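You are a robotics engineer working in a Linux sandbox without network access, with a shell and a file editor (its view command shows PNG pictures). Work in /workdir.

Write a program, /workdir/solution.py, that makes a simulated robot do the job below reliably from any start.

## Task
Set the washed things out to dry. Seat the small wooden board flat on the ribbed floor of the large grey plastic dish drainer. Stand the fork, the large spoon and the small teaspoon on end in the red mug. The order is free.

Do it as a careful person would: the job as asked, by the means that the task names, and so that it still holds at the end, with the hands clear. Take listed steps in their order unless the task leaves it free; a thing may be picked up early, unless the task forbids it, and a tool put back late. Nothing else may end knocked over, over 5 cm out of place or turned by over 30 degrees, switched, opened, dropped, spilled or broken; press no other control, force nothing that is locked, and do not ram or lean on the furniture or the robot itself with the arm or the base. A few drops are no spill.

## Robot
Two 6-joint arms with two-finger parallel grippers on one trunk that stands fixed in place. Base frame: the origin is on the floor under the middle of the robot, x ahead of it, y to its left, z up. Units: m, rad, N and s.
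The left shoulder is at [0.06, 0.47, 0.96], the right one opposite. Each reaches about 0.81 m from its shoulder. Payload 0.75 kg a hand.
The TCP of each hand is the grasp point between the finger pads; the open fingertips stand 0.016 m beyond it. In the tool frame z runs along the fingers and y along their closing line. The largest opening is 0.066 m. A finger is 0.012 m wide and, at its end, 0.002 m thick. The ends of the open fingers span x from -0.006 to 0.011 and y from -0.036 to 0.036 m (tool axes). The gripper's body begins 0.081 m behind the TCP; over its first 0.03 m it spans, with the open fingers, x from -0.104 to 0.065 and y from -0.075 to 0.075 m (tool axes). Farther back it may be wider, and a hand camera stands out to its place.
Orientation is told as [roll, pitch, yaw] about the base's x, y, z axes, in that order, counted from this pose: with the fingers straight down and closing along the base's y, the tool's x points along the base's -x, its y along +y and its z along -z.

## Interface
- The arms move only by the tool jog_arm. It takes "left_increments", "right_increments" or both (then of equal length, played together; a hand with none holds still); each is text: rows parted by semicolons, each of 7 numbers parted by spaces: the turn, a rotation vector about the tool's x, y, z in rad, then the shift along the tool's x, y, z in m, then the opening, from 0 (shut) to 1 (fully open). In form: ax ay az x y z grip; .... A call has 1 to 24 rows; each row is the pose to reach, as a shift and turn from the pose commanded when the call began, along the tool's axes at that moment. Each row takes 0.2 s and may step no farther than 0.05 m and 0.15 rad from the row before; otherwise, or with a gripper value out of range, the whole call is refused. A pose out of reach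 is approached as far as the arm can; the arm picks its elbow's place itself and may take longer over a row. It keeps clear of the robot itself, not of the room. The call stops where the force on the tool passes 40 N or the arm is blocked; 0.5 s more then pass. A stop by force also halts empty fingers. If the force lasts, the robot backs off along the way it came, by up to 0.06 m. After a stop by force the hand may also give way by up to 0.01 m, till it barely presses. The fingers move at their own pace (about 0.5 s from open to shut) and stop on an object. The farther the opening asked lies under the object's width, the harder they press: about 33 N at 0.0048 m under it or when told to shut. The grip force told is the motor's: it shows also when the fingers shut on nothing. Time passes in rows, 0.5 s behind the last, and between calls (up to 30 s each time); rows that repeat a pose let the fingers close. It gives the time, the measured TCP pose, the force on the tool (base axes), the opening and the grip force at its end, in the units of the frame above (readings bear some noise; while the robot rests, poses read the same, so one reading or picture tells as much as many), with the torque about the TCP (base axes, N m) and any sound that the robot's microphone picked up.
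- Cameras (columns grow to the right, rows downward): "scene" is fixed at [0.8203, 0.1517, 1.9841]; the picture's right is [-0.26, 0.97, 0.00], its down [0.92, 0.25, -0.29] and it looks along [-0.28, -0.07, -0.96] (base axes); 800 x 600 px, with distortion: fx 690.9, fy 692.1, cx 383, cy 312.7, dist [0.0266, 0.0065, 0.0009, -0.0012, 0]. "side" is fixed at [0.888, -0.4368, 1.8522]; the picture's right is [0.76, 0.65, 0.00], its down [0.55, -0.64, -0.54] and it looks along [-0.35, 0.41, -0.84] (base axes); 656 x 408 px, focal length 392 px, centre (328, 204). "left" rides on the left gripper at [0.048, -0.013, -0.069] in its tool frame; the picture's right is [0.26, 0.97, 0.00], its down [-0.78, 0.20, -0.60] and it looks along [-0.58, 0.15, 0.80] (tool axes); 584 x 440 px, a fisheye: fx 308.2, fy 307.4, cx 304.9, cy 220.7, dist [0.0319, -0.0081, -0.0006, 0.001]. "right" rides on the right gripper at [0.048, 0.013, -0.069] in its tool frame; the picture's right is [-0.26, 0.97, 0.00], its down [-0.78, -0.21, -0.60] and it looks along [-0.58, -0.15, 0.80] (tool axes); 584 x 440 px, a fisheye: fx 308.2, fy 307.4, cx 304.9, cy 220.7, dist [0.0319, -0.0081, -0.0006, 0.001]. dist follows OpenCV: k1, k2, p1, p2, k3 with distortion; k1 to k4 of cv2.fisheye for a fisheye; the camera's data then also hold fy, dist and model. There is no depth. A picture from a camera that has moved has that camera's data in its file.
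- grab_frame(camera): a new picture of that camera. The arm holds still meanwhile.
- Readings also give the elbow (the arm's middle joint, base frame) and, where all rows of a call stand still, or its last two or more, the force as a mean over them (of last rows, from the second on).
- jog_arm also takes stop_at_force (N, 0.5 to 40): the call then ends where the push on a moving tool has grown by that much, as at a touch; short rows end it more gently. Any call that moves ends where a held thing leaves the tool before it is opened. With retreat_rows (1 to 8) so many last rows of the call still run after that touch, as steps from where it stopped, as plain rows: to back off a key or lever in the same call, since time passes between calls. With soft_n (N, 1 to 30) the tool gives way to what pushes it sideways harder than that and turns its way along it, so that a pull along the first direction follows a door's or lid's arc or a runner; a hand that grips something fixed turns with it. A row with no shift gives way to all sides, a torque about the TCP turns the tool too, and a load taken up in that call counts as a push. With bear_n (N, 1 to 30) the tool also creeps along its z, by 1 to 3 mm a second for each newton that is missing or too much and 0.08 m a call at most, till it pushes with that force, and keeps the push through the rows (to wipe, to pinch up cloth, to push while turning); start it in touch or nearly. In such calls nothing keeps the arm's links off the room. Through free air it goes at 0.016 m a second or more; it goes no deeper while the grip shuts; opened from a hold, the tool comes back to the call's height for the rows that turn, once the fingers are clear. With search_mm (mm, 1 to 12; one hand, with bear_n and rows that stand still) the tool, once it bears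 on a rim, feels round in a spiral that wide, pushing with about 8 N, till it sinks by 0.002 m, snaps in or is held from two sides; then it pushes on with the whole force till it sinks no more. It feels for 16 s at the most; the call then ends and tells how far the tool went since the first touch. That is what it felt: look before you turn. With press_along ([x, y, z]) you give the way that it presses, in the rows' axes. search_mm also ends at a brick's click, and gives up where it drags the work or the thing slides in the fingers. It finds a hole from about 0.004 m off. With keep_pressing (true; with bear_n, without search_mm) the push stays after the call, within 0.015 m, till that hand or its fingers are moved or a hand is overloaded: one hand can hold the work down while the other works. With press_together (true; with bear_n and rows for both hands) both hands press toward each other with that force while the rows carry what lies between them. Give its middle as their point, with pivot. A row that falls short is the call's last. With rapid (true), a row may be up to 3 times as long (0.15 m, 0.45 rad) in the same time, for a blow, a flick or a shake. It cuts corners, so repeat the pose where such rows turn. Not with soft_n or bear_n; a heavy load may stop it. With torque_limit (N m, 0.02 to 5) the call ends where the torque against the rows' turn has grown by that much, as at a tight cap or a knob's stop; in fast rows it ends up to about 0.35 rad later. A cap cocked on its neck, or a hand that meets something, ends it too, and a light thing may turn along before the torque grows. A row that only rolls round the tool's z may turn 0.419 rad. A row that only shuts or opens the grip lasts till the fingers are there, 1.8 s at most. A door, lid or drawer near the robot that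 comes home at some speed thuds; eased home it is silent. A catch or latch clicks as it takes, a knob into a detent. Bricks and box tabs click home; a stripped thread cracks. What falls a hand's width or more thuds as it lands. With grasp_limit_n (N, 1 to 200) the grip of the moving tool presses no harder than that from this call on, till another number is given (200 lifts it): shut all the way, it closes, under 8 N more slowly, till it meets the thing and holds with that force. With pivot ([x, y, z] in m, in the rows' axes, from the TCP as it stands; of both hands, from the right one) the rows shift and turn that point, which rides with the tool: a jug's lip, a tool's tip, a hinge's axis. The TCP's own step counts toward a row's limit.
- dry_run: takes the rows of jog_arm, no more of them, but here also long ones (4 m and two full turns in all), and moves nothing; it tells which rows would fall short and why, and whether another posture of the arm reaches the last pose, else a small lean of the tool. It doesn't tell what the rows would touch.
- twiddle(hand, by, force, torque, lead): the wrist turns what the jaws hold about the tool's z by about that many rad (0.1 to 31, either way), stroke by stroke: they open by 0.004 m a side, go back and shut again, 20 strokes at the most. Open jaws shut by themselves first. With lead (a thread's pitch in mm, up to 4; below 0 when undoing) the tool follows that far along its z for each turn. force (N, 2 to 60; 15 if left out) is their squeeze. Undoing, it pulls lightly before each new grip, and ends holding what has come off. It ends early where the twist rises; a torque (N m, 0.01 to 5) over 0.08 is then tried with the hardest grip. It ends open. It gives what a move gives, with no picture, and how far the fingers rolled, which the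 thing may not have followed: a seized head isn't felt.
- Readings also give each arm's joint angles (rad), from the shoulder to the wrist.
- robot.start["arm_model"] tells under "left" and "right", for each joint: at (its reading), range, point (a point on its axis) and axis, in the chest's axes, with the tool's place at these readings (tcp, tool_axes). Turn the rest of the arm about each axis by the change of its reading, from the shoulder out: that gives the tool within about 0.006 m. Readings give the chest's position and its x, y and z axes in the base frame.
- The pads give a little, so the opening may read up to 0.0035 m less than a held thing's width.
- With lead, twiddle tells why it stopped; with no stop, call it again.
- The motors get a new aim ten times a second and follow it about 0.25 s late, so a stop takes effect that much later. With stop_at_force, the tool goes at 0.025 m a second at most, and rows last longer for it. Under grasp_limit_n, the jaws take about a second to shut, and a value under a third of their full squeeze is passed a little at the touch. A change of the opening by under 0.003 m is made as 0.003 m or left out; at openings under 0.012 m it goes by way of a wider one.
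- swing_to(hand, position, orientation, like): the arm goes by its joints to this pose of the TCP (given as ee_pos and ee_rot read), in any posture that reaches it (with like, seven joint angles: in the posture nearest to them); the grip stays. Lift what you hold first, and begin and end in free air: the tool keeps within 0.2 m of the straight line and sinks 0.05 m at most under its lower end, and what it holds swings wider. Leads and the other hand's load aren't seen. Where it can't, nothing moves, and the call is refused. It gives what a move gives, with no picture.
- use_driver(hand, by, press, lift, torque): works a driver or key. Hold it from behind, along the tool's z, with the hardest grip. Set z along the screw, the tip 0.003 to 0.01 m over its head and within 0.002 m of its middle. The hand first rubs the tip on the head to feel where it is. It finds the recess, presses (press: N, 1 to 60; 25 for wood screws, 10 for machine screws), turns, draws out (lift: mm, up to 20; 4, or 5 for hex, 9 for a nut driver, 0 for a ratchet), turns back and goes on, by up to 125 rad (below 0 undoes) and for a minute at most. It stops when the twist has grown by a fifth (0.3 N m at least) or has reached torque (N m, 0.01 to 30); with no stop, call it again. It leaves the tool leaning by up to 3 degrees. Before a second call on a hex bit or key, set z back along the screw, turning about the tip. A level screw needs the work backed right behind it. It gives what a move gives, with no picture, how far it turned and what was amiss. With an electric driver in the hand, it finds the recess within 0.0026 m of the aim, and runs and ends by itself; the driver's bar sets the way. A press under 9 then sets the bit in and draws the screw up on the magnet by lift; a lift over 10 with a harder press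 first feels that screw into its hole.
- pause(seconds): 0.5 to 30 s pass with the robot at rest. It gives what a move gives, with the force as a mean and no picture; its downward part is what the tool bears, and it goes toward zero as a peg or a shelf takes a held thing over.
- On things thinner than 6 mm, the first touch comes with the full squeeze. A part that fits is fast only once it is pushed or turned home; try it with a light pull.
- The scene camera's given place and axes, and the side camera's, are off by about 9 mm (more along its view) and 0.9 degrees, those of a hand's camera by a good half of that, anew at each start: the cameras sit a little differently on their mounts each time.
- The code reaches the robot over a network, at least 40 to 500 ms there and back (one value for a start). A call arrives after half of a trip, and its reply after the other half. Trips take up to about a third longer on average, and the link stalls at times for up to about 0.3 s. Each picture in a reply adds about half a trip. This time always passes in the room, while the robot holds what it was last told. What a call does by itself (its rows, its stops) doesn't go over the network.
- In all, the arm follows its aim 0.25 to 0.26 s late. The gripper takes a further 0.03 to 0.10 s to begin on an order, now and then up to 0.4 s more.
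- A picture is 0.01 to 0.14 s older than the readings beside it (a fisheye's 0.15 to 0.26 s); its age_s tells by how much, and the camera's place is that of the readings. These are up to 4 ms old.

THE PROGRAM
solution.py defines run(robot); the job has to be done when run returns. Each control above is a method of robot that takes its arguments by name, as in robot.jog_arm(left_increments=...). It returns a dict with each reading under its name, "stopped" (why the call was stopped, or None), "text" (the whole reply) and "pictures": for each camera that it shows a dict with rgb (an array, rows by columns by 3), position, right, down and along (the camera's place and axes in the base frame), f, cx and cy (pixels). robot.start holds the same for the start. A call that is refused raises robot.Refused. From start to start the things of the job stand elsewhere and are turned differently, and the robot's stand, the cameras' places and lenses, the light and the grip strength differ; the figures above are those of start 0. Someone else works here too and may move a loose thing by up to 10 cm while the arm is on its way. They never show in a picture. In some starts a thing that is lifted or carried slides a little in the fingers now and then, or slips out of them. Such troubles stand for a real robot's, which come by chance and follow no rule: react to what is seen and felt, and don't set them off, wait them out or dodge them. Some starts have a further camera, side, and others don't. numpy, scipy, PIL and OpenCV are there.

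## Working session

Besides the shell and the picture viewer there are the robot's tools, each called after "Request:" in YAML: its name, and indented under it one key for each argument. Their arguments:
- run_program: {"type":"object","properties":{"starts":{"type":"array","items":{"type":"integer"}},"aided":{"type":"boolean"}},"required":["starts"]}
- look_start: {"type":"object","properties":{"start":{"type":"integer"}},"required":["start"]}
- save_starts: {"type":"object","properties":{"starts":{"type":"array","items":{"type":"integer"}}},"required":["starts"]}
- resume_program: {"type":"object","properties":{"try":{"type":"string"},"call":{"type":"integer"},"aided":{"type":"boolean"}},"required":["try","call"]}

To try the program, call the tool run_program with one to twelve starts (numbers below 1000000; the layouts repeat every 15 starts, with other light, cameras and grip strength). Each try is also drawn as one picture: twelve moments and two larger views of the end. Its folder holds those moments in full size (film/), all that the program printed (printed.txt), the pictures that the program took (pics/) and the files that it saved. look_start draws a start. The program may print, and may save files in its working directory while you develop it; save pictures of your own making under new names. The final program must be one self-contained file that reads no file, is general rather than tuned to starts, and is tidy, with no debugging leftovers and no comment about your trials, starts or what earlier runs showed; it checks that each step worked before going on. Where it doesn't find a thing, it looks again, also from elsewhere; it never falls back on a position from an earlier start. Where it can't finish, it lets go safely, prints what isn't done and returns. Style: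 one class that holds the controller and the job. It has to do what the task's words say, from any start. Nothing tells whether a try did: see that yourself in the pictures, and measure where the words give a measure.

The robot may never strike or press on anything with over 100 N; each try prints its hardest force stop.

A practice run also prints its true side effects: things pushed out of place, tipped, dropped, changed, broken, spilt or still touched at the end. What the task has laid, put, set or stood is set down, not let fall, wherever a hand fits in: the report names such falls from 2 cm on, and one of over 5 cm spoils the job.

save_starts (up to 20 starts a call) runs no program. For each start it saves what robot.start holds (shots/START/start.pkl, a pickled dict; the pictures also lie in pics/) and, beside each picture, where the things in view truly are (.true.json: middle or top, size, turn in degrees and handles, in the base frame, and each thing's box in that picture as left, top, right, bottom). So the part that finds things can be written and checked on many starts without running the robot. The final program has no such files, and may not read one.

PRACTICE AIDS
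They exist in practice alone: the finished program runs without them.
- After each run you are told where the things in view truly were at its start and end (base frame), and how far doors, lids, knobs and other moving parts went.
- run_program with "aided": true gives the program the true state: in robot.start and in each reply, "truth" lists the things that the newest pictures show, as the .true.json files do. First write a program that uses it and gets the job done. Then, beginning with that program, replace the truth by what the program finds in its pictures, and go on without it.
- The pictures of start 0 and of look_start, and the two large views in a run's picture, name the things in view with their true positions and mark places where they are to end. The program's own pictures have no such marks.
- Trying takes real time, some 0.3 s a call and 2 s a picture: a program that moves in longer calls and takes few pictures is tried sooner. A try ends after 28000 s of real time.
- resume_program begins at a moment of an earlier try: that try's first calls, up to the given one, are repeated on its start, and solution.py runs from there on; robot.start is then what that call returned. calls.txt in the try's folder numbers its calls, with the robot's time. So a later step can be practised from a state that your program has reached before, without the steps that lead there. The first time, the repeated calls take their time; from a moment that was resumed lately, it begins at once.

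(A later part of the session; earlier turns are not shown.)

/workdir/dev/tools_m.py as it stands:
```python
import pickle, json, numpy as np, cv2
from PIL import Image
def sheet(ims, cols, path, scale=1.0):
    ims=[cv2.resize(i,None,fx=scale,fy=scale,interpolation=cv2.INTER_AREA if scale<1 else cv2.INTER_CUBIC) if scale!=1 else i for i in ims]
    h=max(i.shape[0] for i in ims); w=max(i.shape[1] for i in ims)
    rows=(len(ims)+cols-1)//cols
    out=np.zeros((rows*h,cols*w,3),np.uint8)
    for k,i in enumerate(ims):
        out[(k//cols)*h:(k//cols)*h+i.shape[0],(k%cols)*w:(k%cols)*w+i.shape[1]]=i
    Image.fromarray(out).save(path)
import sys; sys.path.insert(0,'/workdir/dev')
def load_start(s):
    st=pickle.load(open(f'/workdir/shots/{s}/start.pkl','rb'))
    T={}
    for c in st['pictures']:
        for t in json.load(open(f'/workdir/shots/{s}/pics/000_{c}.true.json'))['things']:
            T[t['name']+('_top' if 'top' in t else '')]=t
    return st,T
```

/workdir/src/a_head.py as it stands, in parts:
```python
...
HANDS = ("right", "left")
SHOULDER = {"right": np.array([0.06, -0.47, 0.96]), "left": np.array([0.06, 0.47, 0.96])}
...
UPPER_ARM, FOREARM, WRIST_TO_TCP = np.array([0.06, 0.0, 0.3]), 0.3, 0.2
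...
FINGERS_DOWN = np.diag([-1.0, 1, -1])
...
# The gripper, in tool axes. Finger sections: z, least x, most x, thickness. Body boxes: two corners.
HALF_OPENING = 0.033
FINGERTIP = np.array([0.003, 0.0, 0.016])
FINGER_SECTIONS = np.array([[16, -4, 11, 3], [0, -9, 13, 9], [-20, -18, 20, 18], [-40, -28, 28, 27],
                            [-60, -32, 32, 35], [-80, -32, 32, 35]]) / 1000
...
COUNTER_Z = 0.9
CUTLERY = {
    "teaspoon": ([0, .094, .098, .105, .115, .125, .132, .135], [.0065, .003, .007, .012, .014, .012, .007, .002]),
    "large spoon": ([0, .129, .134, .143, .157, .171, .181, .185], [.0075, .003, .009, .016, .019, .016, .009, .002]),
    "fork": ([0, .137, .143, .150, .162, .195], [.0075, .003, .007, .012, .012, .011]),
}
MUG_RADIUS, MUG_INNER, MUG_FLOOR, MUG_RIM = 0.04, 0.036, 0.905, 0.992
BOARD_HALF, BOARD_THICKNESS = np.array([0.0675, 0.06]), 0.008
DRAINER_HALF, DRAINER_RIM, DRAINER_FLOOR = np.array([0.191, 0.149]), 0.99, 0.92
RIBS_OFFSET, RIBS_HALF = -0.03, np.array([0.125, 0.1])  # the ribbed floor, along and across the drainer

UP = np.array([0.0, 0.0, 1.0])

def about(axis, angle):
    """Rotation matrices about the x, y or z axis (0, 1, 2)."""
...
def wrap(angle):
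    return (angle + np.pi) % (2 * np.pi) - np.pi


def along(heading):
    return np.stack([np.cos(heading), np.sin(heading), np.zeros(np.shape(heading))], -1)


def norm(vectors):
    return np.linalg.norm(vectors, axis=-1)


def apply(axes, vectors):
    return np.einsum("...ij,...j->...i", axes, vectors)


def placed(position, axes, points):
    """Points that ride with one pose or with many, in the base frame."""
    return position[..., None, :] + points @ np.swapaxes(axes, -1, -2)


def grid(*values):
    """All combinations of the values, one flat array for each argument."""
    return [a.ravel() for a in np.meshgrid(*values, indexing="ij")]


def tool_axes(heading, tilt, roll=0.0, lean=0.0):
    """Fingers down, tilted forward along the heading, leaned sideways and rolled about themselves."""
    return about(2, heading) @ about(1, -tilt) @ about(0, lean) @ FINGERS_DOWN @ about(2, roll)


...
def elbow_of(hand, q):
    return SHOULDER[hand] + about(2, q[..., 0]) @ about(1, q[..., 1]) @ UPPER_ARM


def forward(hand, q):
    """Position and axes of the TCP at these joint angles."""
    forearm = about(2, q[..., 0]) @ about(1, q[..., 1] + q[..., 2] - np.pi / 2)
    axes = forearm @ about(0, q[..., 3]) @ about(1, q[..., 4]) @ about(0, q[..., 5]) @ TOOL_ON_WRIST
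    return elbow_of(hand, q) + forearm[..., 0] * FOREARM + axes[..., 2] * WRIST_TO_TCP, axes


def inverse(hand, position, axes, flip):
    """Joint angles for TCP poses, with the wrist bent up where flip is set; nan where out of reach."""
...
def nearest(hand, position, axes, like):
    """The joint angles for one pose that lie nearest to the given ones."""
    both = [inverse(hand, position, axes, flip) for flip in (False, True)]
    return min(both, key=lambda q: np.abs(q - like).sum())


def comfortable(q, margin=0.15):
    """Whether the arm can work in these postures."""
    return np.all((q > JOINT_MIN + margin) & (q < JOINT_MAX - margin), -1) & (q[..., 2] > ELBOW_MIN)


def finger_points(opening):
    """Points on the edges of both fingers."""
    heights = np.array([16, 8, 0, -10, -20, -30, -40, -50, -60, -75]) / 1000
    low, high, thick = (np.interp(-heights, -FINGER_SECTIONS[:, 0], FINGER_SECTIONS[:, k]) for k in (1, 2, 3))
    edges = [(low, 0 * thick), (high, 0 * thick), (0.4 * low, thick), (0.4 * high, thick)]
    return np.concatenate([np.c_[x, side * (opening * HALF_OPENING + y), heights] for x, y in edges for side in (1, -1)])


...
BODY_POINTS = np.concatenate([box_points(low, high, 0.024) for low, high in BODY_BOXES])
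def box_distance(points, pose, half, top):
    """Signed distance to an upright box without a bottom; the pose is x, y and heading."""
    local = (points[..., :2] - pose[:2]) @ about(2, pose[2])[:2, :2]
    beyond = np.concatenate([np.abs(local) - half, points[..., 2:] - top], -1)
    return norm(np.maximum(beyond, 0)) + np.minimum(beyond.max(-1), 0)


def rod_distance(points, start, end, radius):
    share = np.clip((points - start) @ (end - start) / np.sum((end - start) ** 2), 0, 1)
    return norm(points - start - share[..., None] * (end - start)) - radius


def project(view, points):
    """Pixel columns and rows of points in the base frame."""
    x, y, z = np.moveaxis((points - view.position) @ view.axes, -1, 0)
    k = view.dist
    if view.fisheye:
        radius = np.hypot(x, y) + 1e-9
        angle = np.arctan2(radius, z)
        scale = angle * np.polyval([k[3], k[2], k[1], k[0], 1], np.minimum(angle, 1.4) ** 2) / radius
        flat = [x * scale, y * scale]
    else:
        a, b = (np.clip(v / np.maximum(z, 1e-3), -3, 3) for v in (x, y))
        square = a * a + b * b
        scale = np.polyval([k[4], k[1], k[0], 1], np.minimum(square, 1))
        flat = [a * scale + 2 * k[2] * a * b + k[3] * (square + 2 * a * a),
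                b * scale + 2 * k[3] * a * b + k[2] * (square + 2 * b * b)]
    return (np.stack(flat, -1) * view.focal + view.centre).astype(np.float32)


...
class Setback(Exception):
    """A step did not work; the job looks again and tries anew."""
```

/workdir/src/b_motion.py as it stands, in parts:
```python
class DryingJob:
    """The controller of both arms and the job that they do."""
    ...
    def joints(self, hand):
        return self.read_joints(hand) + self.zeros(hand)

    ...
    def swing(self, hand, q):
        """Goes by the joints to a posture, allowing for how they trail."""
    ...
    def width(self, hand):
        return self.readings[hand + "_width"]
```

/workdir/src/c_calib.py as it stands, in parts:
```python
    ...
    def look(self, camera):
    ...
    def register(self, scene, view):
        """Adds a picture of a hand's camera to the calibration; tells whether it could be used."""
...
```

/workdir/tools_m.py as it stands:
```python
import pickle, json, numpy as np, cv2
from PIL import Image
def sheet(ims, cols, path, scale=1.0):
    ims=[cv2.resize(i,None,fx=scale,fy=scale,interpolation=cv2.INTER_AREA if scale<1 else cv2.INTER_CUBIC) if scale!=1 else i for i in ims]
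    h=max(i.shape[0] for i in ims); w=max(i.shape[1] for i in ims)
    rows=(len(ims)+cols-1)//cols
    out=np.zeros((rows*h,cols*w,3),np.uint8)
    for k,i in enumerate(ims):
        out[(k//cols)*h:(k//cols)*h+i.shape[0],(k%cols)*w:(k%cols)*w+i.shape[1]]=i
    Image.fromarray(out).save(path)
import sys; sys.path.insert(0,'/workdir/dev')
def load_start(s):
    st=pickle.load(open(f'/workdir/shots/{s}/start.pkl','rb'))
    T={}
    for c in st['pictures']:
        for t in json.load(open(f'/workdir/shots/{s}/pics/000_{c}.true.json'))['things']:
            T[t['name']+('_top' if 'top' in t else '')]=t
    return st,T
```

```bash
cd /workdir; python - <<'E'
from tools_m import *
for s in range(15):
    st,T=load_start(s)
    print(s,st['left_ee_pos'],st['right_ee_pos'],[(n,t['centre'],t['size']) for n,t in T.items() if 'centre' in t and t['centre'][1]<-0.55 and t['centre'][2]>0.89][:3])
E
cd src; cat >> c_calib.py <<'E'
    def calibrate(self):
        """Lets each hand look at the counter in several postures, and fits the errors to what it sees."""
        scene = self.look("scene")
        for hand in HANDS:
            used = 0
            for shift in (0.0, 0.04, -0.04):
                for heading, reach, height, tilt, roll, lean in CALIBRATION_POSES[hand]:
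                    position = np.r_[SHOULDER[hand][:2], height] + (reach + shift) * along(heading + 2 * shift)
                    q = inverse(hand, position, tool_axes(heading, tilt, roll, lean), False)
                    if used < len(CALIBRATION_POSES[hand]) - (shift != 0) and comfortable(q):
                        self.travel(hand, q)
                        view = self.look(hand)
                        used += self.register(scene, view)
            if used < 4:
                raise Setback(f"the {hand} hand's camera can't be matched to the scene camera")
            self.park(hand)

E
python - <<'E'
s=open('a_head.py').read()
s=s.replace('''UP = np.array''','''# Poses with a view of bare counter: heading and distance from the shoulder, height, tilt, roll and lean.
CALIBRATION_POSES = {
    "right": [(.6, .5, 1.06, .4, 0, -.4), (0, .45, 1.1, 0, -1.2, .4), (.1, .45, 1.1, 1, 0, .4), (.3, .5, 1.1, 1, .4, -.4),
              (.6, .55, 1.1, 1, 1.2, -.4), (.5, .65, 1.1, 1, 2, .4), (.1, .5, 1.08, .2, 2.8, .4)],
    "left": [(-.9, .6, 1.06, .6, -.4, .4), (-.9, .45, 1.1, 1, -2.4, .4), (-.5, .55, 1.08, .4, 0, -.4),
             (-.7, .5, 1.1, 1, .4, .4), (-.5, .6, 1.1, 1, .8, -.4), (-.6, .6, 1.1, 1, 2, -.4), (-.5, .5, 1.1, .2, 2.4, -.4)],
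}

UP = np.array''')
s=s.replace('''FINGER_SECTIONS = np''','''CAMERA_PLACE = np.array([0.048, 0.0, -0.069])
FINGER_SECTIONS = np''')
s=s.replace('''def project(view''','''def step_distance(beside, above):
    """Signed distance to a slab, from how far a point lies beside and above it."""
    return np.hypot(np.maximum(beside, 0), np.maximum(above, 0)) + np.minimum(np.maximum(beside, above), 0)


def length_of(name):
    return CUTLERY[name][0][-1]


def ends_of(name, pose):
    """The handle's end and the head's tip of a lying piece of cutlery."""
    return np.r_[pose[:2], COUNTER_Z + 0.003] + np.outer([-0.5, 0.5], length_of(name) * along(pose[2]))


def project(view''')
s=s.replace('''    local = (points[..., :2] - pose[:2]) @ about(2, pose[2])[:2, :2]
    beyond = np.concatenate([np.abs(local) - half, points[..., 2:] - top], -1)
    return norm(np.maximum(beyond, 0)) + np.minimum(beyond.max(-1), 0)
''','''    beyond = np.abs((points[..., :2] - pose[:2]) @ about(2, pose[2])[:2, :2]) - half
    return step_distance(step_distance(beyond[..., 0], beyond[..., 1]), points[..., 2] - top)
''')
open('a_head.py','w').write(s)
E
cat > e_plan.py <<'E'
    # ---- Room to move -------------------------------------------------------------------------------------

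    def ribs(self):
        """Middle and heading of the drainer's ribbed floor."""
        drainer = self.things["drainer"]
        return drainer + RIBS_OFFSET * along(drainer[2])

    def furniture_distance(self, points):
        """Distance to the counter, the dishwasher under it and the robot's own table."""
        x, z = points[..., 0], points[..., 2]
        level = COUNTER_Z if self.things else MUG_RIM
        slabs = [(self.edge - x, z - level), (self.edge - 0.05 - x, z - 0.85), (self.edge - 0.09 - x, z - 0.8),
                 (x - 0.18, z - 0.89), (points[..., 1] + 0.72, z - 1.2)]
        return np.min([step_distance(*slab) for slab in slabs], 0)

    def things_distance(self, points, ignore=()):
        distances = [np.ones(points.shape[:-1])]
        for name, pose in self.things.items():
            if name in ignore:
                continue
            if name in CUTLERY:
                handle, tip = ends_of(name, pose)
                neck = handle + (tip - handle) * 0.85
                distances += [rod_distance(points, handle, tip, 0.008),
                              rod_distance(points, neck, (neck + tip) / 2, max(CUTLERY[name][1]))]
            elif name == "mug":
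                wall = np.abs(norm(points[..., :2] - pose[:2]) - (MUG_RADIUS + MUG_INNER) / 2) - 0.003
                handle = pose + 0.057 * along(pose[2])
                distances += [step_distance(wall, points[..., 2] - MUG_RIM),
                              box_distance(points, handle, [0.02, 0.009], MUG_RIM - 0.008)]
            elif name == "board":
                distances.append(box_distance(points, pose, BOARD_HALF, COUNTER_Z + BOARD_THICKNESS))
            else:
                hollow = np.maximum(box_distance(points, self.ribs(), RIBS_HALF + 0.004, 2.0),
                                    DRAINER_FLOOR - 0.02 - points[..., 2])
                distances.append(np.maximum(box_distance(points, pose, DRAINER_HALF - 0.02, DRAINER_RIM - 0.02) - 0.02, -hollow))
                distances.append(np.maximum(box_distance(points, pose, DRAINER_HALF - 0.01, DRAINER_RIM), -hollow))
        distances += [rod_distance(points, *ends, 0.011) for name, ends in self.standing.items() if name not in ignore]
        return np.min(distances, 0)

    def clearance(self, hand, q, opening, ignore=(), touching=False, load=None):
        """The least gap around the hand and forearm in each posture; touching fingers may meet the counter."""
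        position, axes = forward(hand, q)
        fingers = finger_points(opening)
        points = placed(position, axes, np.concatenate([fingers, BODY_POINTS] + ([] if load is None else [load])))
        furniture = self.furniture_distance(points)
        furniture[..., :len(fingers)] += 0.03 * touching
        wrist, elbow = position - axes[..., 2] * WRIST_TO_TCP, elbow_of(hand, q)
        forearm = np.stack([wrist + (elbow - wrist) * share for share in (0, 0.15, 0.3, 0.5)], -2)
        return np.minimum(np.minimum(furniture, self.things_distance(points, ignore)).min(-1),
                          np.minimum(self.furniture_distance(forearm), self.things_distance(forearm, ignore)).min(-1) - 0.035)

    def travel(self, hand, goal):
        """Goes to a posture by the shortest way that is clear and keeps a load over the counter."""
        start, load = self.joints(hand), self.load[hand]
        position, axes = forward(hand, goal)
        rises = np.outer([0, 0.12, 0.25, 0.45], [0, -1, 0, 0, 0, 0])
        beside = [nearest(hand, position + 0.09 * along(heading), axes, goal) for heading in np.arange(8) * np.pi / 4]
        lasts = list(goal + rises) + [q for q in beside if comfortable(q) and np.abs(q - goal).max() < 0.8]
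        opening = self.width(hand) / (2 * HALF_OPENING)
        wanted = min(0.03, self.clearance(hand, np.array([start, goal]), opening, load=load).min() - 0.002)
        routes = [np.array([start, first, last, goal]) for first, last in product(start + rises, lasts)]
        best = None
        for length, route in sorted(((norm(np.diff(route, axis=0)[:, :3]).sum(), route) for route in routes), key=lambda r: r[0]):
            if best and length >= best[0]:
                break
            q = np.concatenate([np.linspace(a, b, int(norm((b - a) * [25, 25, 20, 8, 10, 6])) + 2) for a, b in zip(route, route[1:])])
            gap = self.clearance(hand, q, opening, load=load).min()
            cost = length + 150 * max(wanted - gap, 0)
            if load is not None:
                cost += 10 * np.maximum(self.edge + 0.06 - placed(*forward(hand, q), load)[..., 0].mean(-1), 0).mean()
            if best is None or cost < best[0]:
                best = cost, gap, route
        if best[1] < min(wanted, 0.004):
            raise Setback("there is no clear way")
        for before, q in zip(best[2], best[2][1:]):
            if np.abs(q - before).max() > 1e-3:
                self.swing(hand, q)

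    def park(self, hand):
        q = inverse(hand, SHOULDER[hand] + [0.27, 0, 0.18], FINGERS_DOWN, False)
        if np.abs(q - self.joints(hand)).max() > 0.08:
            self.travel(hand, q)

    def viewpoint(self, hand, target, distance, tilt, side=0.0):
        """A posture from which the hand's camera sees a place between its fingers, about as far and as tilted as asked."""
        radial = np.arctan2(*(target - SHOULDER[hand])[1::-1])
        distances, tilts, sides = grid(distance + np.arange(0, 0.3, 0.04), np.arange(-0.3, 1.3, 0.15), np.arange(-4, 5) * 0.3)
        axes = tool_axes(radial + sides, tilts)
        position = target - apply(axes, CAMERA_PLACE + np.outer(distances, [-0.4, 0, 0.92]))
        q = inverse(hand, position, axes, False)
        for k in np.argsort(5 * distances + np.abs(tilts - tilt) + 0.7 * np.abs(sides - side)):
            if comfortable(q[k]) and self.clearance(hand, q[k], 1.0) > 0.04:
                return q[k]
        raise Setback("there is no place to look from")

    # ---- Planning -----------------------------------------------------------------------------------------

    def grasps(self, hand, name, pose):
        """Ways to take a lying piece of cutlery by its handle, the best first."""
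        handle, tip = ends_of(name, pose)
        head_down, reach, tilt, roll, lean = grid([1, 0], [0.086, 0.102, 0.117, 0.13], np.arange(-6, 7) * 0.1,
                                                  [0, np.pi], [0, -0.12, 0.12])
        station = np.where(head_down, length_of(name) - reach, reach)
        axes = tool_axes(pose[2] + np.pi * (1 - head_down), tilt, roll, lean)
        position = handle + np.outer(station, along(pose[2])) - apply(axes, FINGERTIP)
        position[:, 2] = COUNTER_Z - (axes[:, 2] @ finger_points(GRASP_OPENING).T).min(-1)
        cost = (0.6 * (1 - head_down) + 0.1 * roll + 8 * np.abs(lean) + 25 * np.abs(reach - 0.117) + tilt ** 2
                + 3.0 * (position[:, 0] + apply(axes, FINGERTIP)[:, 0] < self.edge + 0.015))
        found = []
        for flip in (False, True):
            q, hover = (inverse(hand, position + offset, axes, flip) for offset in (0, self.backing(axes)))
            fits = (comfortable(q) & comfortable(hover) & (np.abs(q - hover).max(-1) < 0.8)
                    & (station > 0.012) & (station < CUTLERY[name][0][1] - 0.006))
            for k in np.flatnonzero(fits):
                gap = self.clearance(hand, np.linspace(q[k], hover[k], 3), GRASP_OPENING, (name,), touching=True).min()
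                if gap > 0.006:
                    foot, top = (tip, handle) if head_down[k] else (handle, tip)
                    found.append(Record(cost=cost[k] + 80 * max(0.018 - gap, 0), q=q[k], hover=hover[k], position=position[k],
                                        axes=axes[k], ends=(np.array([foot, top]) - position[k]) @ axes[k],
                                        kind=(head_down[k], reach[k], tilt[k], roll[k], lean[k], flip)))
        return sorted(found, key=lambda grasp: grasp.cost)

    @staticmethod
    def backing(axes):
        """The way from a pose on the counter to where the hand hovers before it."""
        return 0.02 * UP - 0.035 * axes[..., 2]

    def insertion(self, hand, grasp, name):
        """The best way to stand what a grasp holds in the mug, or None."""
        mug = np.r_[self.things["mug"][:2], MUG_FLOOR + 0.004]
        radial = np.arctan2(*(mug - SHOULDER[hand])[1::-1])
        slot, lean, spin, flip = grid(np.arange(-5, 7) * np.pi / 6, [0.2, 0.36], np.arange(18) * np.pi / 9, [0, 1])
        foot, top = grasp.ends
        shaft = (top - foot) / norm(top - foot)
        across = np.cross(shaft, grasp.axes[2])
        upright = about(2, radial + slot) @ about(1, lean) @ about(2, spin)
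        axes = upright @ np.array([np.cross(across, shaft), across, shaft])
        feet = mug + along(radial + slot) * (0.027 - 0.085 * np.tan(lean))[:, None]
        position = feet - apply(axes, foot)
        above = position + mug - feet + (MUG_RIM + 0.018 - mug[2]) * UP
        q, hover, back = (inverse(hand, p, axes, flip) for p in (position, above, position + self.leaving(axes)))
        cost = (0.5 * np.maximum(np.abs(slot) - 1.6, 0) + 2.5 * (lean - 0.2) + 0.2 * np.abs(np.sin(spin))
                + 0.08 * np.abs(hover - grasp.hover).sum(-1) + 0.5 * np.maximum(0.4 - np.abs(q[:, 4]), 0))
        fits = (comfortable(q) & comfortable(hover) & comfortable(back)
                & (np.abs(q - hover).max(-1) < 0.9) & (np.abs(q - back).max(-1) < 0.9))
        rod, best = np.linspace(foot, top, 12), None
        for k in sorted(np.flatnonzero(fits), key=lambda k: cost[k])[:150]:
            if best and cost[k] >= best.cost:
                break
            gap = min(self.clearance(hand, np.array([q[k], back[k]]), RELEASE_OPENING).min(),
                      self.clearance(hand, np.linspace(q[k], hover[k], 4)[1:], 0.2).min())
            points = placed(np.linspace(position[k], above[k], 4), axes[k], rod)
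            crowding = sum(np.maximum(0.025 - rod_distance(points, *ends, 0).min(-1), 0).mean() for ends in self.standing.values())
            total = cost[k] + 100 * max(0.016 - gap, 0) + 60 * crowding
            if gap > 0.003 and (best is None or total < best.cost):
                best = Record(cost=total, hover=hover[k], above=above[k], position=position[k], axes=axes[k],
                              mug=self.things["mug"].copy(), gap=gap, kind=(slot[k], lean[k], spin[k], flip[k]))
        return best

    @staticmethod
    def leaving(axes):
        """The way that the hand backs off a piece of cutlery."""
        return 0.012 * UP - 0.05 * axes[..., 2]

    def plan_cutlery(self, hand, name, pose):
        """The best grasp from which a piece can be stood in the mug, or None."""
        best = None
        for grasp in self.grasps(hand, name, pose)[:40]:
            if best and grasp.cost + 0.2 >= best[0]:
                break
            insertion = self.insertion(hand, grasp, name)
            if insertion and (best is None or grasp.cost + insertion.cost < best[0]):
                best = grasp.cost + insertion.cost, grasp, insertion
        return best

    def pinches(self, pose):
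        """Ways for the left hand to take the board by its faces where it juts over the counter's edge, the best first."""
        side, offset, skew, roll, flip = grid(range(4), np.arange(-3, 4) * 0.012, np.arange(-4, 5) * 0.17,
                                              [np.pi / 2, -np.pi / 2], [0, 1])
        inward, half = pose[2] + side * np.pi / 2, BOARD_HALF[side % 2]
        middle = np.r_[pose[:2], COUNTER_Z + BOARD_THICKNESS / 2]
        rim = middle - along(inward) * half[:, None] + along(inward + np.pi / 2) * offset[:, None]
        axes = tool_axes(inward + skew, np.pi / 2, roll)
        bite = np.minimum((self.edge - 0.012 - rim[:, 0]) / np.maximum(axes[:, 0, 2], 0.3), 0.026)
        position = rim + axes[..., 2] * bite[:, None] - apply(axes, FINGERTIP)
        q, back, lifted = (inverse("left", position + way, axes, flip) for way in (0, -0.055 * axes[..., 2], 0.13 * UP))
        cost = 15 * np.abs(offset) + 1.2 * np.abs(skew) + 120 * (0.026 - bite) + 0.1 * np.abs(q[:, 3])
        fits = (bite * np.cos(skew) > 0.015) & comfortable(q) & comfortable(back) & comfortable(lifted)
        found = []
        for k in np.flatnonzero(fits & (np.abs(q - lifted).max(-1) < 1) & (np.abs(q - back).max(-1) < 1)):
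            gap = self.clearance("left", np.array([q[k], back[k], lifted[k]]), PINCH_OPENING, ("board",)).min()
            if gap > 0.004:
                board = about(2, inward[k])
                found.append(Record(cost=cost[k] + 100 * max(0.009 - gap, 0), back=back[k], position=position[k], axes=axes[k],
                                    half=BOARD_HALF[[side[k] % 2, 1 - side[k] % 2]], kind=(offset[k], skew[k], roll[k], flip[k], bite[k]),
                                    on_board=((position[k] - middle) @ board, board.T @ axes[k])))
        return sorted(found, key=lambda pinch: pinch.cost)

    def laying(self, pinch):
        """The best way to lay the pinched board on the ribs, or None.

        Its far edge is set down first; then the lower finger lets the near edge down and slips out.
        """
        ribs, (place, grip), half = self.ribs(), pinch.on_board, pinch.half[0]
        fingers, best = finger_points(1.0), None
        for turned, slope, steeper, flip in product(np.arange(-3, 4) * 0.25, (0.68, 0.8, 0.92), (0.15, 0.3, 0.45), (0, 1)):
            cost = np.abs(turned) + slope + steeper + 0.3 * flip
            if best and cost >= best.cost:
                continue
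            heading = ribs[2] + turned
            foot = np.r_[ribs[:2], DRAINER_FLOOR] + along(heading) * (half - 0.008)
            poses = []
            for angle, rise, short in ((0.3, 0.1, 0.03), (slope - 0.1, 0.045, 0), (slope, 0.01, 0), (slope, -0.001, 0)):
                board = about(2, heading) @ about(1, angle)
                poses.append((foot + rise * UP - short * along(heading) + board @ (place + [-half, 0, BOARD_THICKNESS / 2]), board @ grip))
            axes = about(2, heading) @ about(1, slope + steeper) @ grip
            tip = fingers[np.argmin(fingers @ axes[2])]
            low = foot + about(2, heading) @ [0.014 - 2 * half, (place + grip @ FINGERTIP)[1], 0.005] - axes @ tip
            poses += [(low, axes), (low - 0.024 * along(heading), axes), (low - 0.024 * along(heading) + 0.06 * UP, axes)]
            q = np.array([inverse("left", *pose, flip) for pose in poses])
            if comfortable(q).all() and np.abs(np.diff(q, axis=0)).max() < 1:
                gap = min(self.clearance("left", q[:4], 0.45, ("board",)).min(),
                          self.clearance("left", np.r_[[(q[3] + q[4]) / 2], q[4:]], 1.0, ("board",)).min())
                cost += 150 * max(0.012 - gap, 0)
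                if gap > 0.003 and (best is None or cost < best.cost):
                    best = Record(cost=cost, entry=q[0], poses=poses, ribs=ribs, gap=gap, kind=(turned, slope, steeper, flip))
        return best

    def plan_board(self, pose):
        """The best pinch from which the board can be laid on the ribs, or None."""
        best = None
        for pinch in self.pinches(pose)[:8]:
            laying = self.laying(pinch)
            if laying:
                cost = pinch.cost + laying.cost + 0.08 * np.abs(laying.entry - pinch.back).sum()
                if best is None or cost < best[0]:
                    best = cost, pinch, laying
        return best

    def press(self, name, spots, shift):
        """The best way for either hand to press on one of these spots and draw it along, or None."""
        best = None
        for hand in HANDS:
            spot, side, tilt, roll = grid(range(len(spots)), np.arange(-3, 4) * 0.3, np.arange(1, 11) * 0.085, [0, np.pi / 2, -np.pi / 2])
            axes = tool_axes(np.arctan2(*(spots[0] - SHOULDER[hand])[1::-1]) + side, tilt, roll)
            fingers = finger_points(0.0)
            position = spots[spot] - apply(axes, fingers[np.argmin(axes[:, 2] @ fingers.T, -1)])
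            q = np.stack([inverse(hand, position + way, axes, False) for way in (self.backing(axes), 0, shift, shift + self.backing(axes))], 1)
            cost = 0.15 * spot + 0.3 * np.abs(side) + tilt + 0.4 * np.abs(roll) + 2 * np.maximum(0.9 - q[:, 1, 2], 0)
            for k in sorted(np.flatnonzero(comfortable(q).all(-1)), key=lambda k: cost[k]):
                if best and cost[k] >= best.cost:
                    break
                gap = self.clearance(hand, q[k], 0.0, (name,), touching=True).min()
                total = cost[k] + 60 * max(0.02 - gap, 0)
                if gap > 0.006 and (best is None or total < best.cost):
                    best = Record(cost=total, hand=hand, hover=q[k, 0], position=position[k], axes=axes[k], shift=shift,
                                  kind=(spot[k], side[k], tilt[k], roll[k], gap))
        return best

E
python - <<'E'
s=open('a_head.py').read()
s=s.replace("HALF_OPENING = 0.033\n","HALF_OPENING = 0.033\nGRASP_OPENING, RELEASE_OPENING, PINCH_OPENING = 0.5, 0.4, 0.6\n")
open('a_head.py','w').write(s)
E
cd ..; cat > dev/off.py <<'E'
from tools_m import *
import glob,time
SRC=''.join(open(f).read() for f in sorted(glob.glob('/workdir/src/[a-z]_*.py')))
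exec(compile(SRC,'/tmp/built.py','exec')); open('/tmp/built.py','w').write(SRC)
np.set_printoptions(precision=3,suppress=True,linewidth=220,legacy='1.25')
NAMES={'teaspoon':'teaspoon','dessert spoon':'large spoon','fork':'fork','mug':'mug','small board':'board','plastic dish drainer':'drainer'}
def pose_of(t):
    n=NAMES[t['name']]; a=np.radians(t['yaw']); x,y=t['centre'][:2]
    if n in CUTLERY or n=='drainer': a+=np.pi/2
    if n=='mug': x-=0.0175*np.cos(a); y-=0.0175*np.sin(a)
    return n,np.array([x,y,wrap(a)])
class Fake:
    Refused=RuntimeError
    def __init__(s,st): s.start=st; s.pic=st
    def grab_frame(s,camera): return s.pic
def offline(s):
    st,T=load_start(s); j=DryingJob(Fake(st))
    j.things=dict(pose_of(t) for n,t in T.items() if n in NAMES)
    if 'drainer' not in j.things:
        t=T['plastic dish drainer_top']; j.things['drainer']=np.array([t['top'][0]+.03,t['top'][1]-.003,np.radians(-6)])
    j.edge=0.4527+j.things['drainer'][0]-0.732
    return j
E
cat > t_.py <<'E'
import tools_m
from off import *
r=lambda k: tuple(round(float(x),2) for x in k)
for s in range(15):
    j=offline(s); print('start',s)
    for n in CUTLERY:
        t=time.time(); p=j.plan_cutlery('right',n,j.things[n]); del j.things[n]
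        if not p: print('  ',n,'NONE'); continue
        c,g,i=p; j.standing[n]=placed(i.position,i.axes,g.ends)
        print('   %-11s %.2f g%.2f'%(n,c,g.cost),r(g.kind),r(i.kind),'gap %.3f'%i.gap,'%.1fs'%(time.time()-t))
E
python t_.py
```

```text
0 [0.397, 0.4707, 1.136] [0.3067, -0.1782, 1.1405] []
1 [0.3721, 0.6623, 1.1262] [0.3106, -0.1709, 1.1405] []
2 [0.283, 0.0671, 1.1387] [0.2955, -0.1956, 1.1411] []
3 [0.3, 0.4703, 1.1584] [0.3075, -0.1768, 1.1411] []
4 [0.3003, 0.4702, 1.1612] [0.2862, -0.2094, 1.1656] []
5 [0.397, 0.4691, 1.136] [0.271, -0.2283, 1.1413] []
6 [0.3972, 0.4705, 1.1366] [0.3029, -0.1839, 1.1412] []
7 [0.397, 0.4698, 1.137] [0.2885, -0.2055, 1.1409] []
8 [0.2764, 0.09, 1.1394] [0.3039, -0.182, 1.1408] []
9 [0.2779, 0.0855, 1.1397] [0.3093, -0.1729, 1.1407] []
10 [0.3971, 0.4704, 1.1372] [0.3159, -0.2751, 1.1418] []
11 [0.3971, 0.4695, 1.1359] [0.2893, -0.2037, 1.1411] []
12 [0.2813, 0.6237, 1.132] [0.3059, -0.179, 1.1401] []
13 [0.2802, 0.0755, 1.14] [0.283, -0.2127, 1.1662] []
14 [0.3973, 0.4701, 1.138] [0.2911, -0.2027, 1.1408] []
start 0
   teaspoon    1.14 g0.54 (1.0, 0.1, 0.4, 0.0, 0.0, 0.0) (0.52, 0.2, 3.14, 0.0) gap 0.013 3.0s
   large spoon 1.79 g1.14 (1.0, 0.13, 0.6, 0.0, 0.0, 0.0) (-1.57, 0.2, 3.84, 0.0) gap 0.025 1.9s
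   fork        1.40 g0.31 (1.0, 0.12, 0.0, 3.14, 0.0, 0.0) (2.09, 0.2, 0.0, 0.0) gap 0.019 11.9s
start 1
   teaspoon    1.17 g0.35 (1.0, 0.12, -0.2, 3.14, 0.0, 0.0) (1.05, 0.2, 0.7, 0.0) gap 0.012 2.5s
   large spoon 0.98 g0.42 (1.0, 0.12, 0.6, 0.0, 0.0, 0.0) (-1.57, 0.2, 5.59, 0.0) gap 0.024 1.1s
   fork        1.38 g0.04 (1.0, 0.12, 0.2, 0.0, 0.0, 0.0) (2.09, 0.2, 1.4, 0.0) gap 0.016 12.2s
start 2
   teaspoon    1.87 g0.47 (1.0, 0.12, -0.4, 3.14, 0.0, 0.0) (2.09, 0.2, 0.0, 0.0) gap 0.010 6.5s
   large spoon NONE
   fork        0.56 g0.09 (1.0, 0.12, 0.3, 0.0, 0.0, 0.0) (-1.05, 0.2, 5.59, 0.0) gap 0.018 3.8s
start 3
   teaspoon    0.52 g0.00 (1.0, 0.12, 0.0, 0.0, 0.0, 0.0) (1.57, 0.2, 0.35, 0.0) gap 0.016 0.2s
   large spoon NONE
   fork        0.52 g0.09 (1.0, 0.12, 0.3, 0.0, 0.0, 0.0) (-1.57, 0.2, 5.93, 0.0) gap 0.018 2.1s
start 4
   teaspoon    0.26 g0.01 (1.0, 0.12, 0.1, 0.0, 0.0, 0.0) (0.52, 0.2, 3.14, 0.0) gap 0.019 0.5s
   large spoon 1.38 g0.76 (0.0, 0.12, 0.4, 0.0, 0.0, 0.0) (-1.57, 0.2, 3.84, 0.0) gap 0.019 3.8s
   fork        1.40 g0.31 (1.0, 0.12, 0.0, 3.14, 0.0, 0.0) (2.09, 0.2, 0.0, 0.0) gap 0.019 12.3s
start 5
   teaspoon    0.31 g0.01 (1.0, 0.12, 0.1, 0.0, 0.0, 0.0) (-1.57, 0.2, 3.14, 0.0) gap 0.019 1.5s
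   large spoon 1.39 g0.82 (0.0, 0.12, 0.2, 0.0, 0.0, 0.0) (1.57, 0.2, 0.35, 0.0) gap 0.022 9.6s
   fork        3.11 g0.96 (0.0, 0.12, 0.6, 0.0, 0.0, 0.0) (2.62, 0.2, 0.0, 0.0) gap 0.010 10.5s
start 6
   teaspoon    0.36 g0.09 (1.0, 0.12, 0.3, 0.0, 0.0, 0.0) (0.52, 0.2, 3.14, 0.0) gap 0.025 0.2s
   large spoon 0.76 g0.17 (1.0, 0.12, 0.3, 0.0, 0.0, 0.0) (-1.57, 0.2, 5.59, 0.0) gap 0.021 2.1s
   fork        1.11 g0.09 (1.0, 0.12, 0.3, 0.0, 0.0, 0.0) (1.57, 0.2, 0.7, 0.0) gap 0.018 13.2s
start 7
   teaspoon    3.32 g1.43 (1.0, 0.12, -0.4, 3.14, -0.12, 0.0) (1.57, 0.2, 1.05, 1.0) gap 0.004 3.4s
   large spoon 0.71 g0.16 (1.0, 0.12, 0.4, 0.0, 0.0, 0.0) (-1.57, 0.2, 5.59, 0.0) gap 0.023 0.5s
   fork        1.78 g0.04 (1.0, 0.12, 0.2, 0.0, 0.0, 0.0) (-2.62, 0.2, 4.89, 0.0) gap 0.017 13.2s
start 8
   teaspoon    1.87 g1.22 (1.0, 0.12, 0.0, 0.0, -0.12, 0.0) (-1.05, 0.36, 3.14, 0.0) gap 0.017 14.1s
   large spoon 1.06 g0.16 (1.0, 0.12, 0.4, 0.0, 0.0, 0.0) (1.57, 0.2, 2.44, 0.0) gap 0.017 6.9s
   fork        1.47 g0.04 (1.0, 0.12, 0.2, 0.0, 0.0, 0.0) (-2.09, 0.2, 4.54, 0.0) gap 0.017 13.2s
start 9
   teaspoon    1.26 g0.47 (1.0, 0.1, 0.3, 0.0, 0.0, 0.0) (-0.52, 0.2, 3.14, 0.0) gap 0.012 9.1s
   large spoon 0.82 g0.16 (1.0, 0.12, 0.4, 0.0, 0.0, 0.0) (1.57, 0.2, 2.09, 0.0) gap 0.023 1.2s
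   fork        1.14 g0.04 (1.0, 0.12, 0.2, 0.0, 0.0, 0.0) (-1.57, 0.2, 4.89, 1.0) gap 0.019 11.2s
start 10
   teaspoon    2.78 g1.36 (1.0, 0.12, -0.3, 3.14, 0.12, 0.0) (2.09, 0.2, 0.7, 1.0) gap 0.010 14.8s
   large spoon 0.69 g0.15 (1.0, 0.12, 0.3, 0.0, 0.0, 0.0) (-1.57, 0.2, 5.59, 0.0) gap 0.021 1.7s
   fork        2.19 g0.09 (1.0, 0.12, 0.3, 0.0, 0.0, 0.0) (-2.62, 0.2, 5.93, 0.0) gap 0.014 12.6s
start 11
   teaspoon    1.07 g0.63 (1.0, 0.1, 0.5, 0.0, 0.0, 0.0) (0.52, 0.2, 3.14, 0.0) gap 0.014 11.2s
   large spoon 1.91 g1.32 (1.0, 0.12, 0.6, 0.0, -0.12, 0.0) (-1.57, 0.2, 3.84, 0.0) gap 0.024 0.9s
   fork        1.21 g0.09 (1.0, 0.12, 0.3, 0.0, 0.0, 0.0) (2.09, 0.2, 0.0, 0.0) gap 0.019 12.0s
start 12
   teaspoon    1.16 g0.54 (1.0, 0.1, 0.4, 0.0, 0.0, 0.0) (0.52, 0.2, 3.14, 0.0) gap 0.013 6.2s
   large spoon 0.77 g0.16 (1.0, 0.12, 0.4, 0.0, 0.0, 0.0) (-1.57, 0.2, 5.59, 0.0) gap 0.023 1.7s
   fork        1.23 g0.01 (1.0, 0.12, 0.1, 0.0, 0.0, 0.0) (1.57, 0.2, 1.4, 1.0) gap 0.016 12.5s
start 13
   teaspoon    2.14 g1.31 (1.0, 0.12, -0.2, 3.14, -0.12, 0.0) (1.57, 0.2, 0.35, 0.0) gap 0.012 14.1s
   large spoon 0.79 g0.25 (1.0, 0.12, 0.5, 0.0, 0.0, 0.0) (-1.57, 0.2, 5.59, 0.0) gap 0.024 0.3s
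   fork        2.31 g0.69 (0.0, 0.12, 0.3, 0.0, 0.0, 0.0) (-2.62, 0.2, 4.89, 0.0) gap 0.018 12.4s
start 14
   teaspoon    0.55 g0.32 (1.0, 0.12, 0.1, 0.0, 0.0, 0.0) (0.52, 0.2, 3.14, 0.0) gap 0.019 1.1s
   large spoon 1.96 g1.27 (0.0, 0.12, 0.6, 3.14, 0.0, 0.0) (-1.57, 0.2, 5.24, 0.0) gap 0.023 0.1s
   fork        1.15 g0.04 (1.0, 0.12, 0.2, 0.0, 0.0, 0.0) (1.57, 0.2, 1.4, 0.0) gap 0.019 10.5s
```

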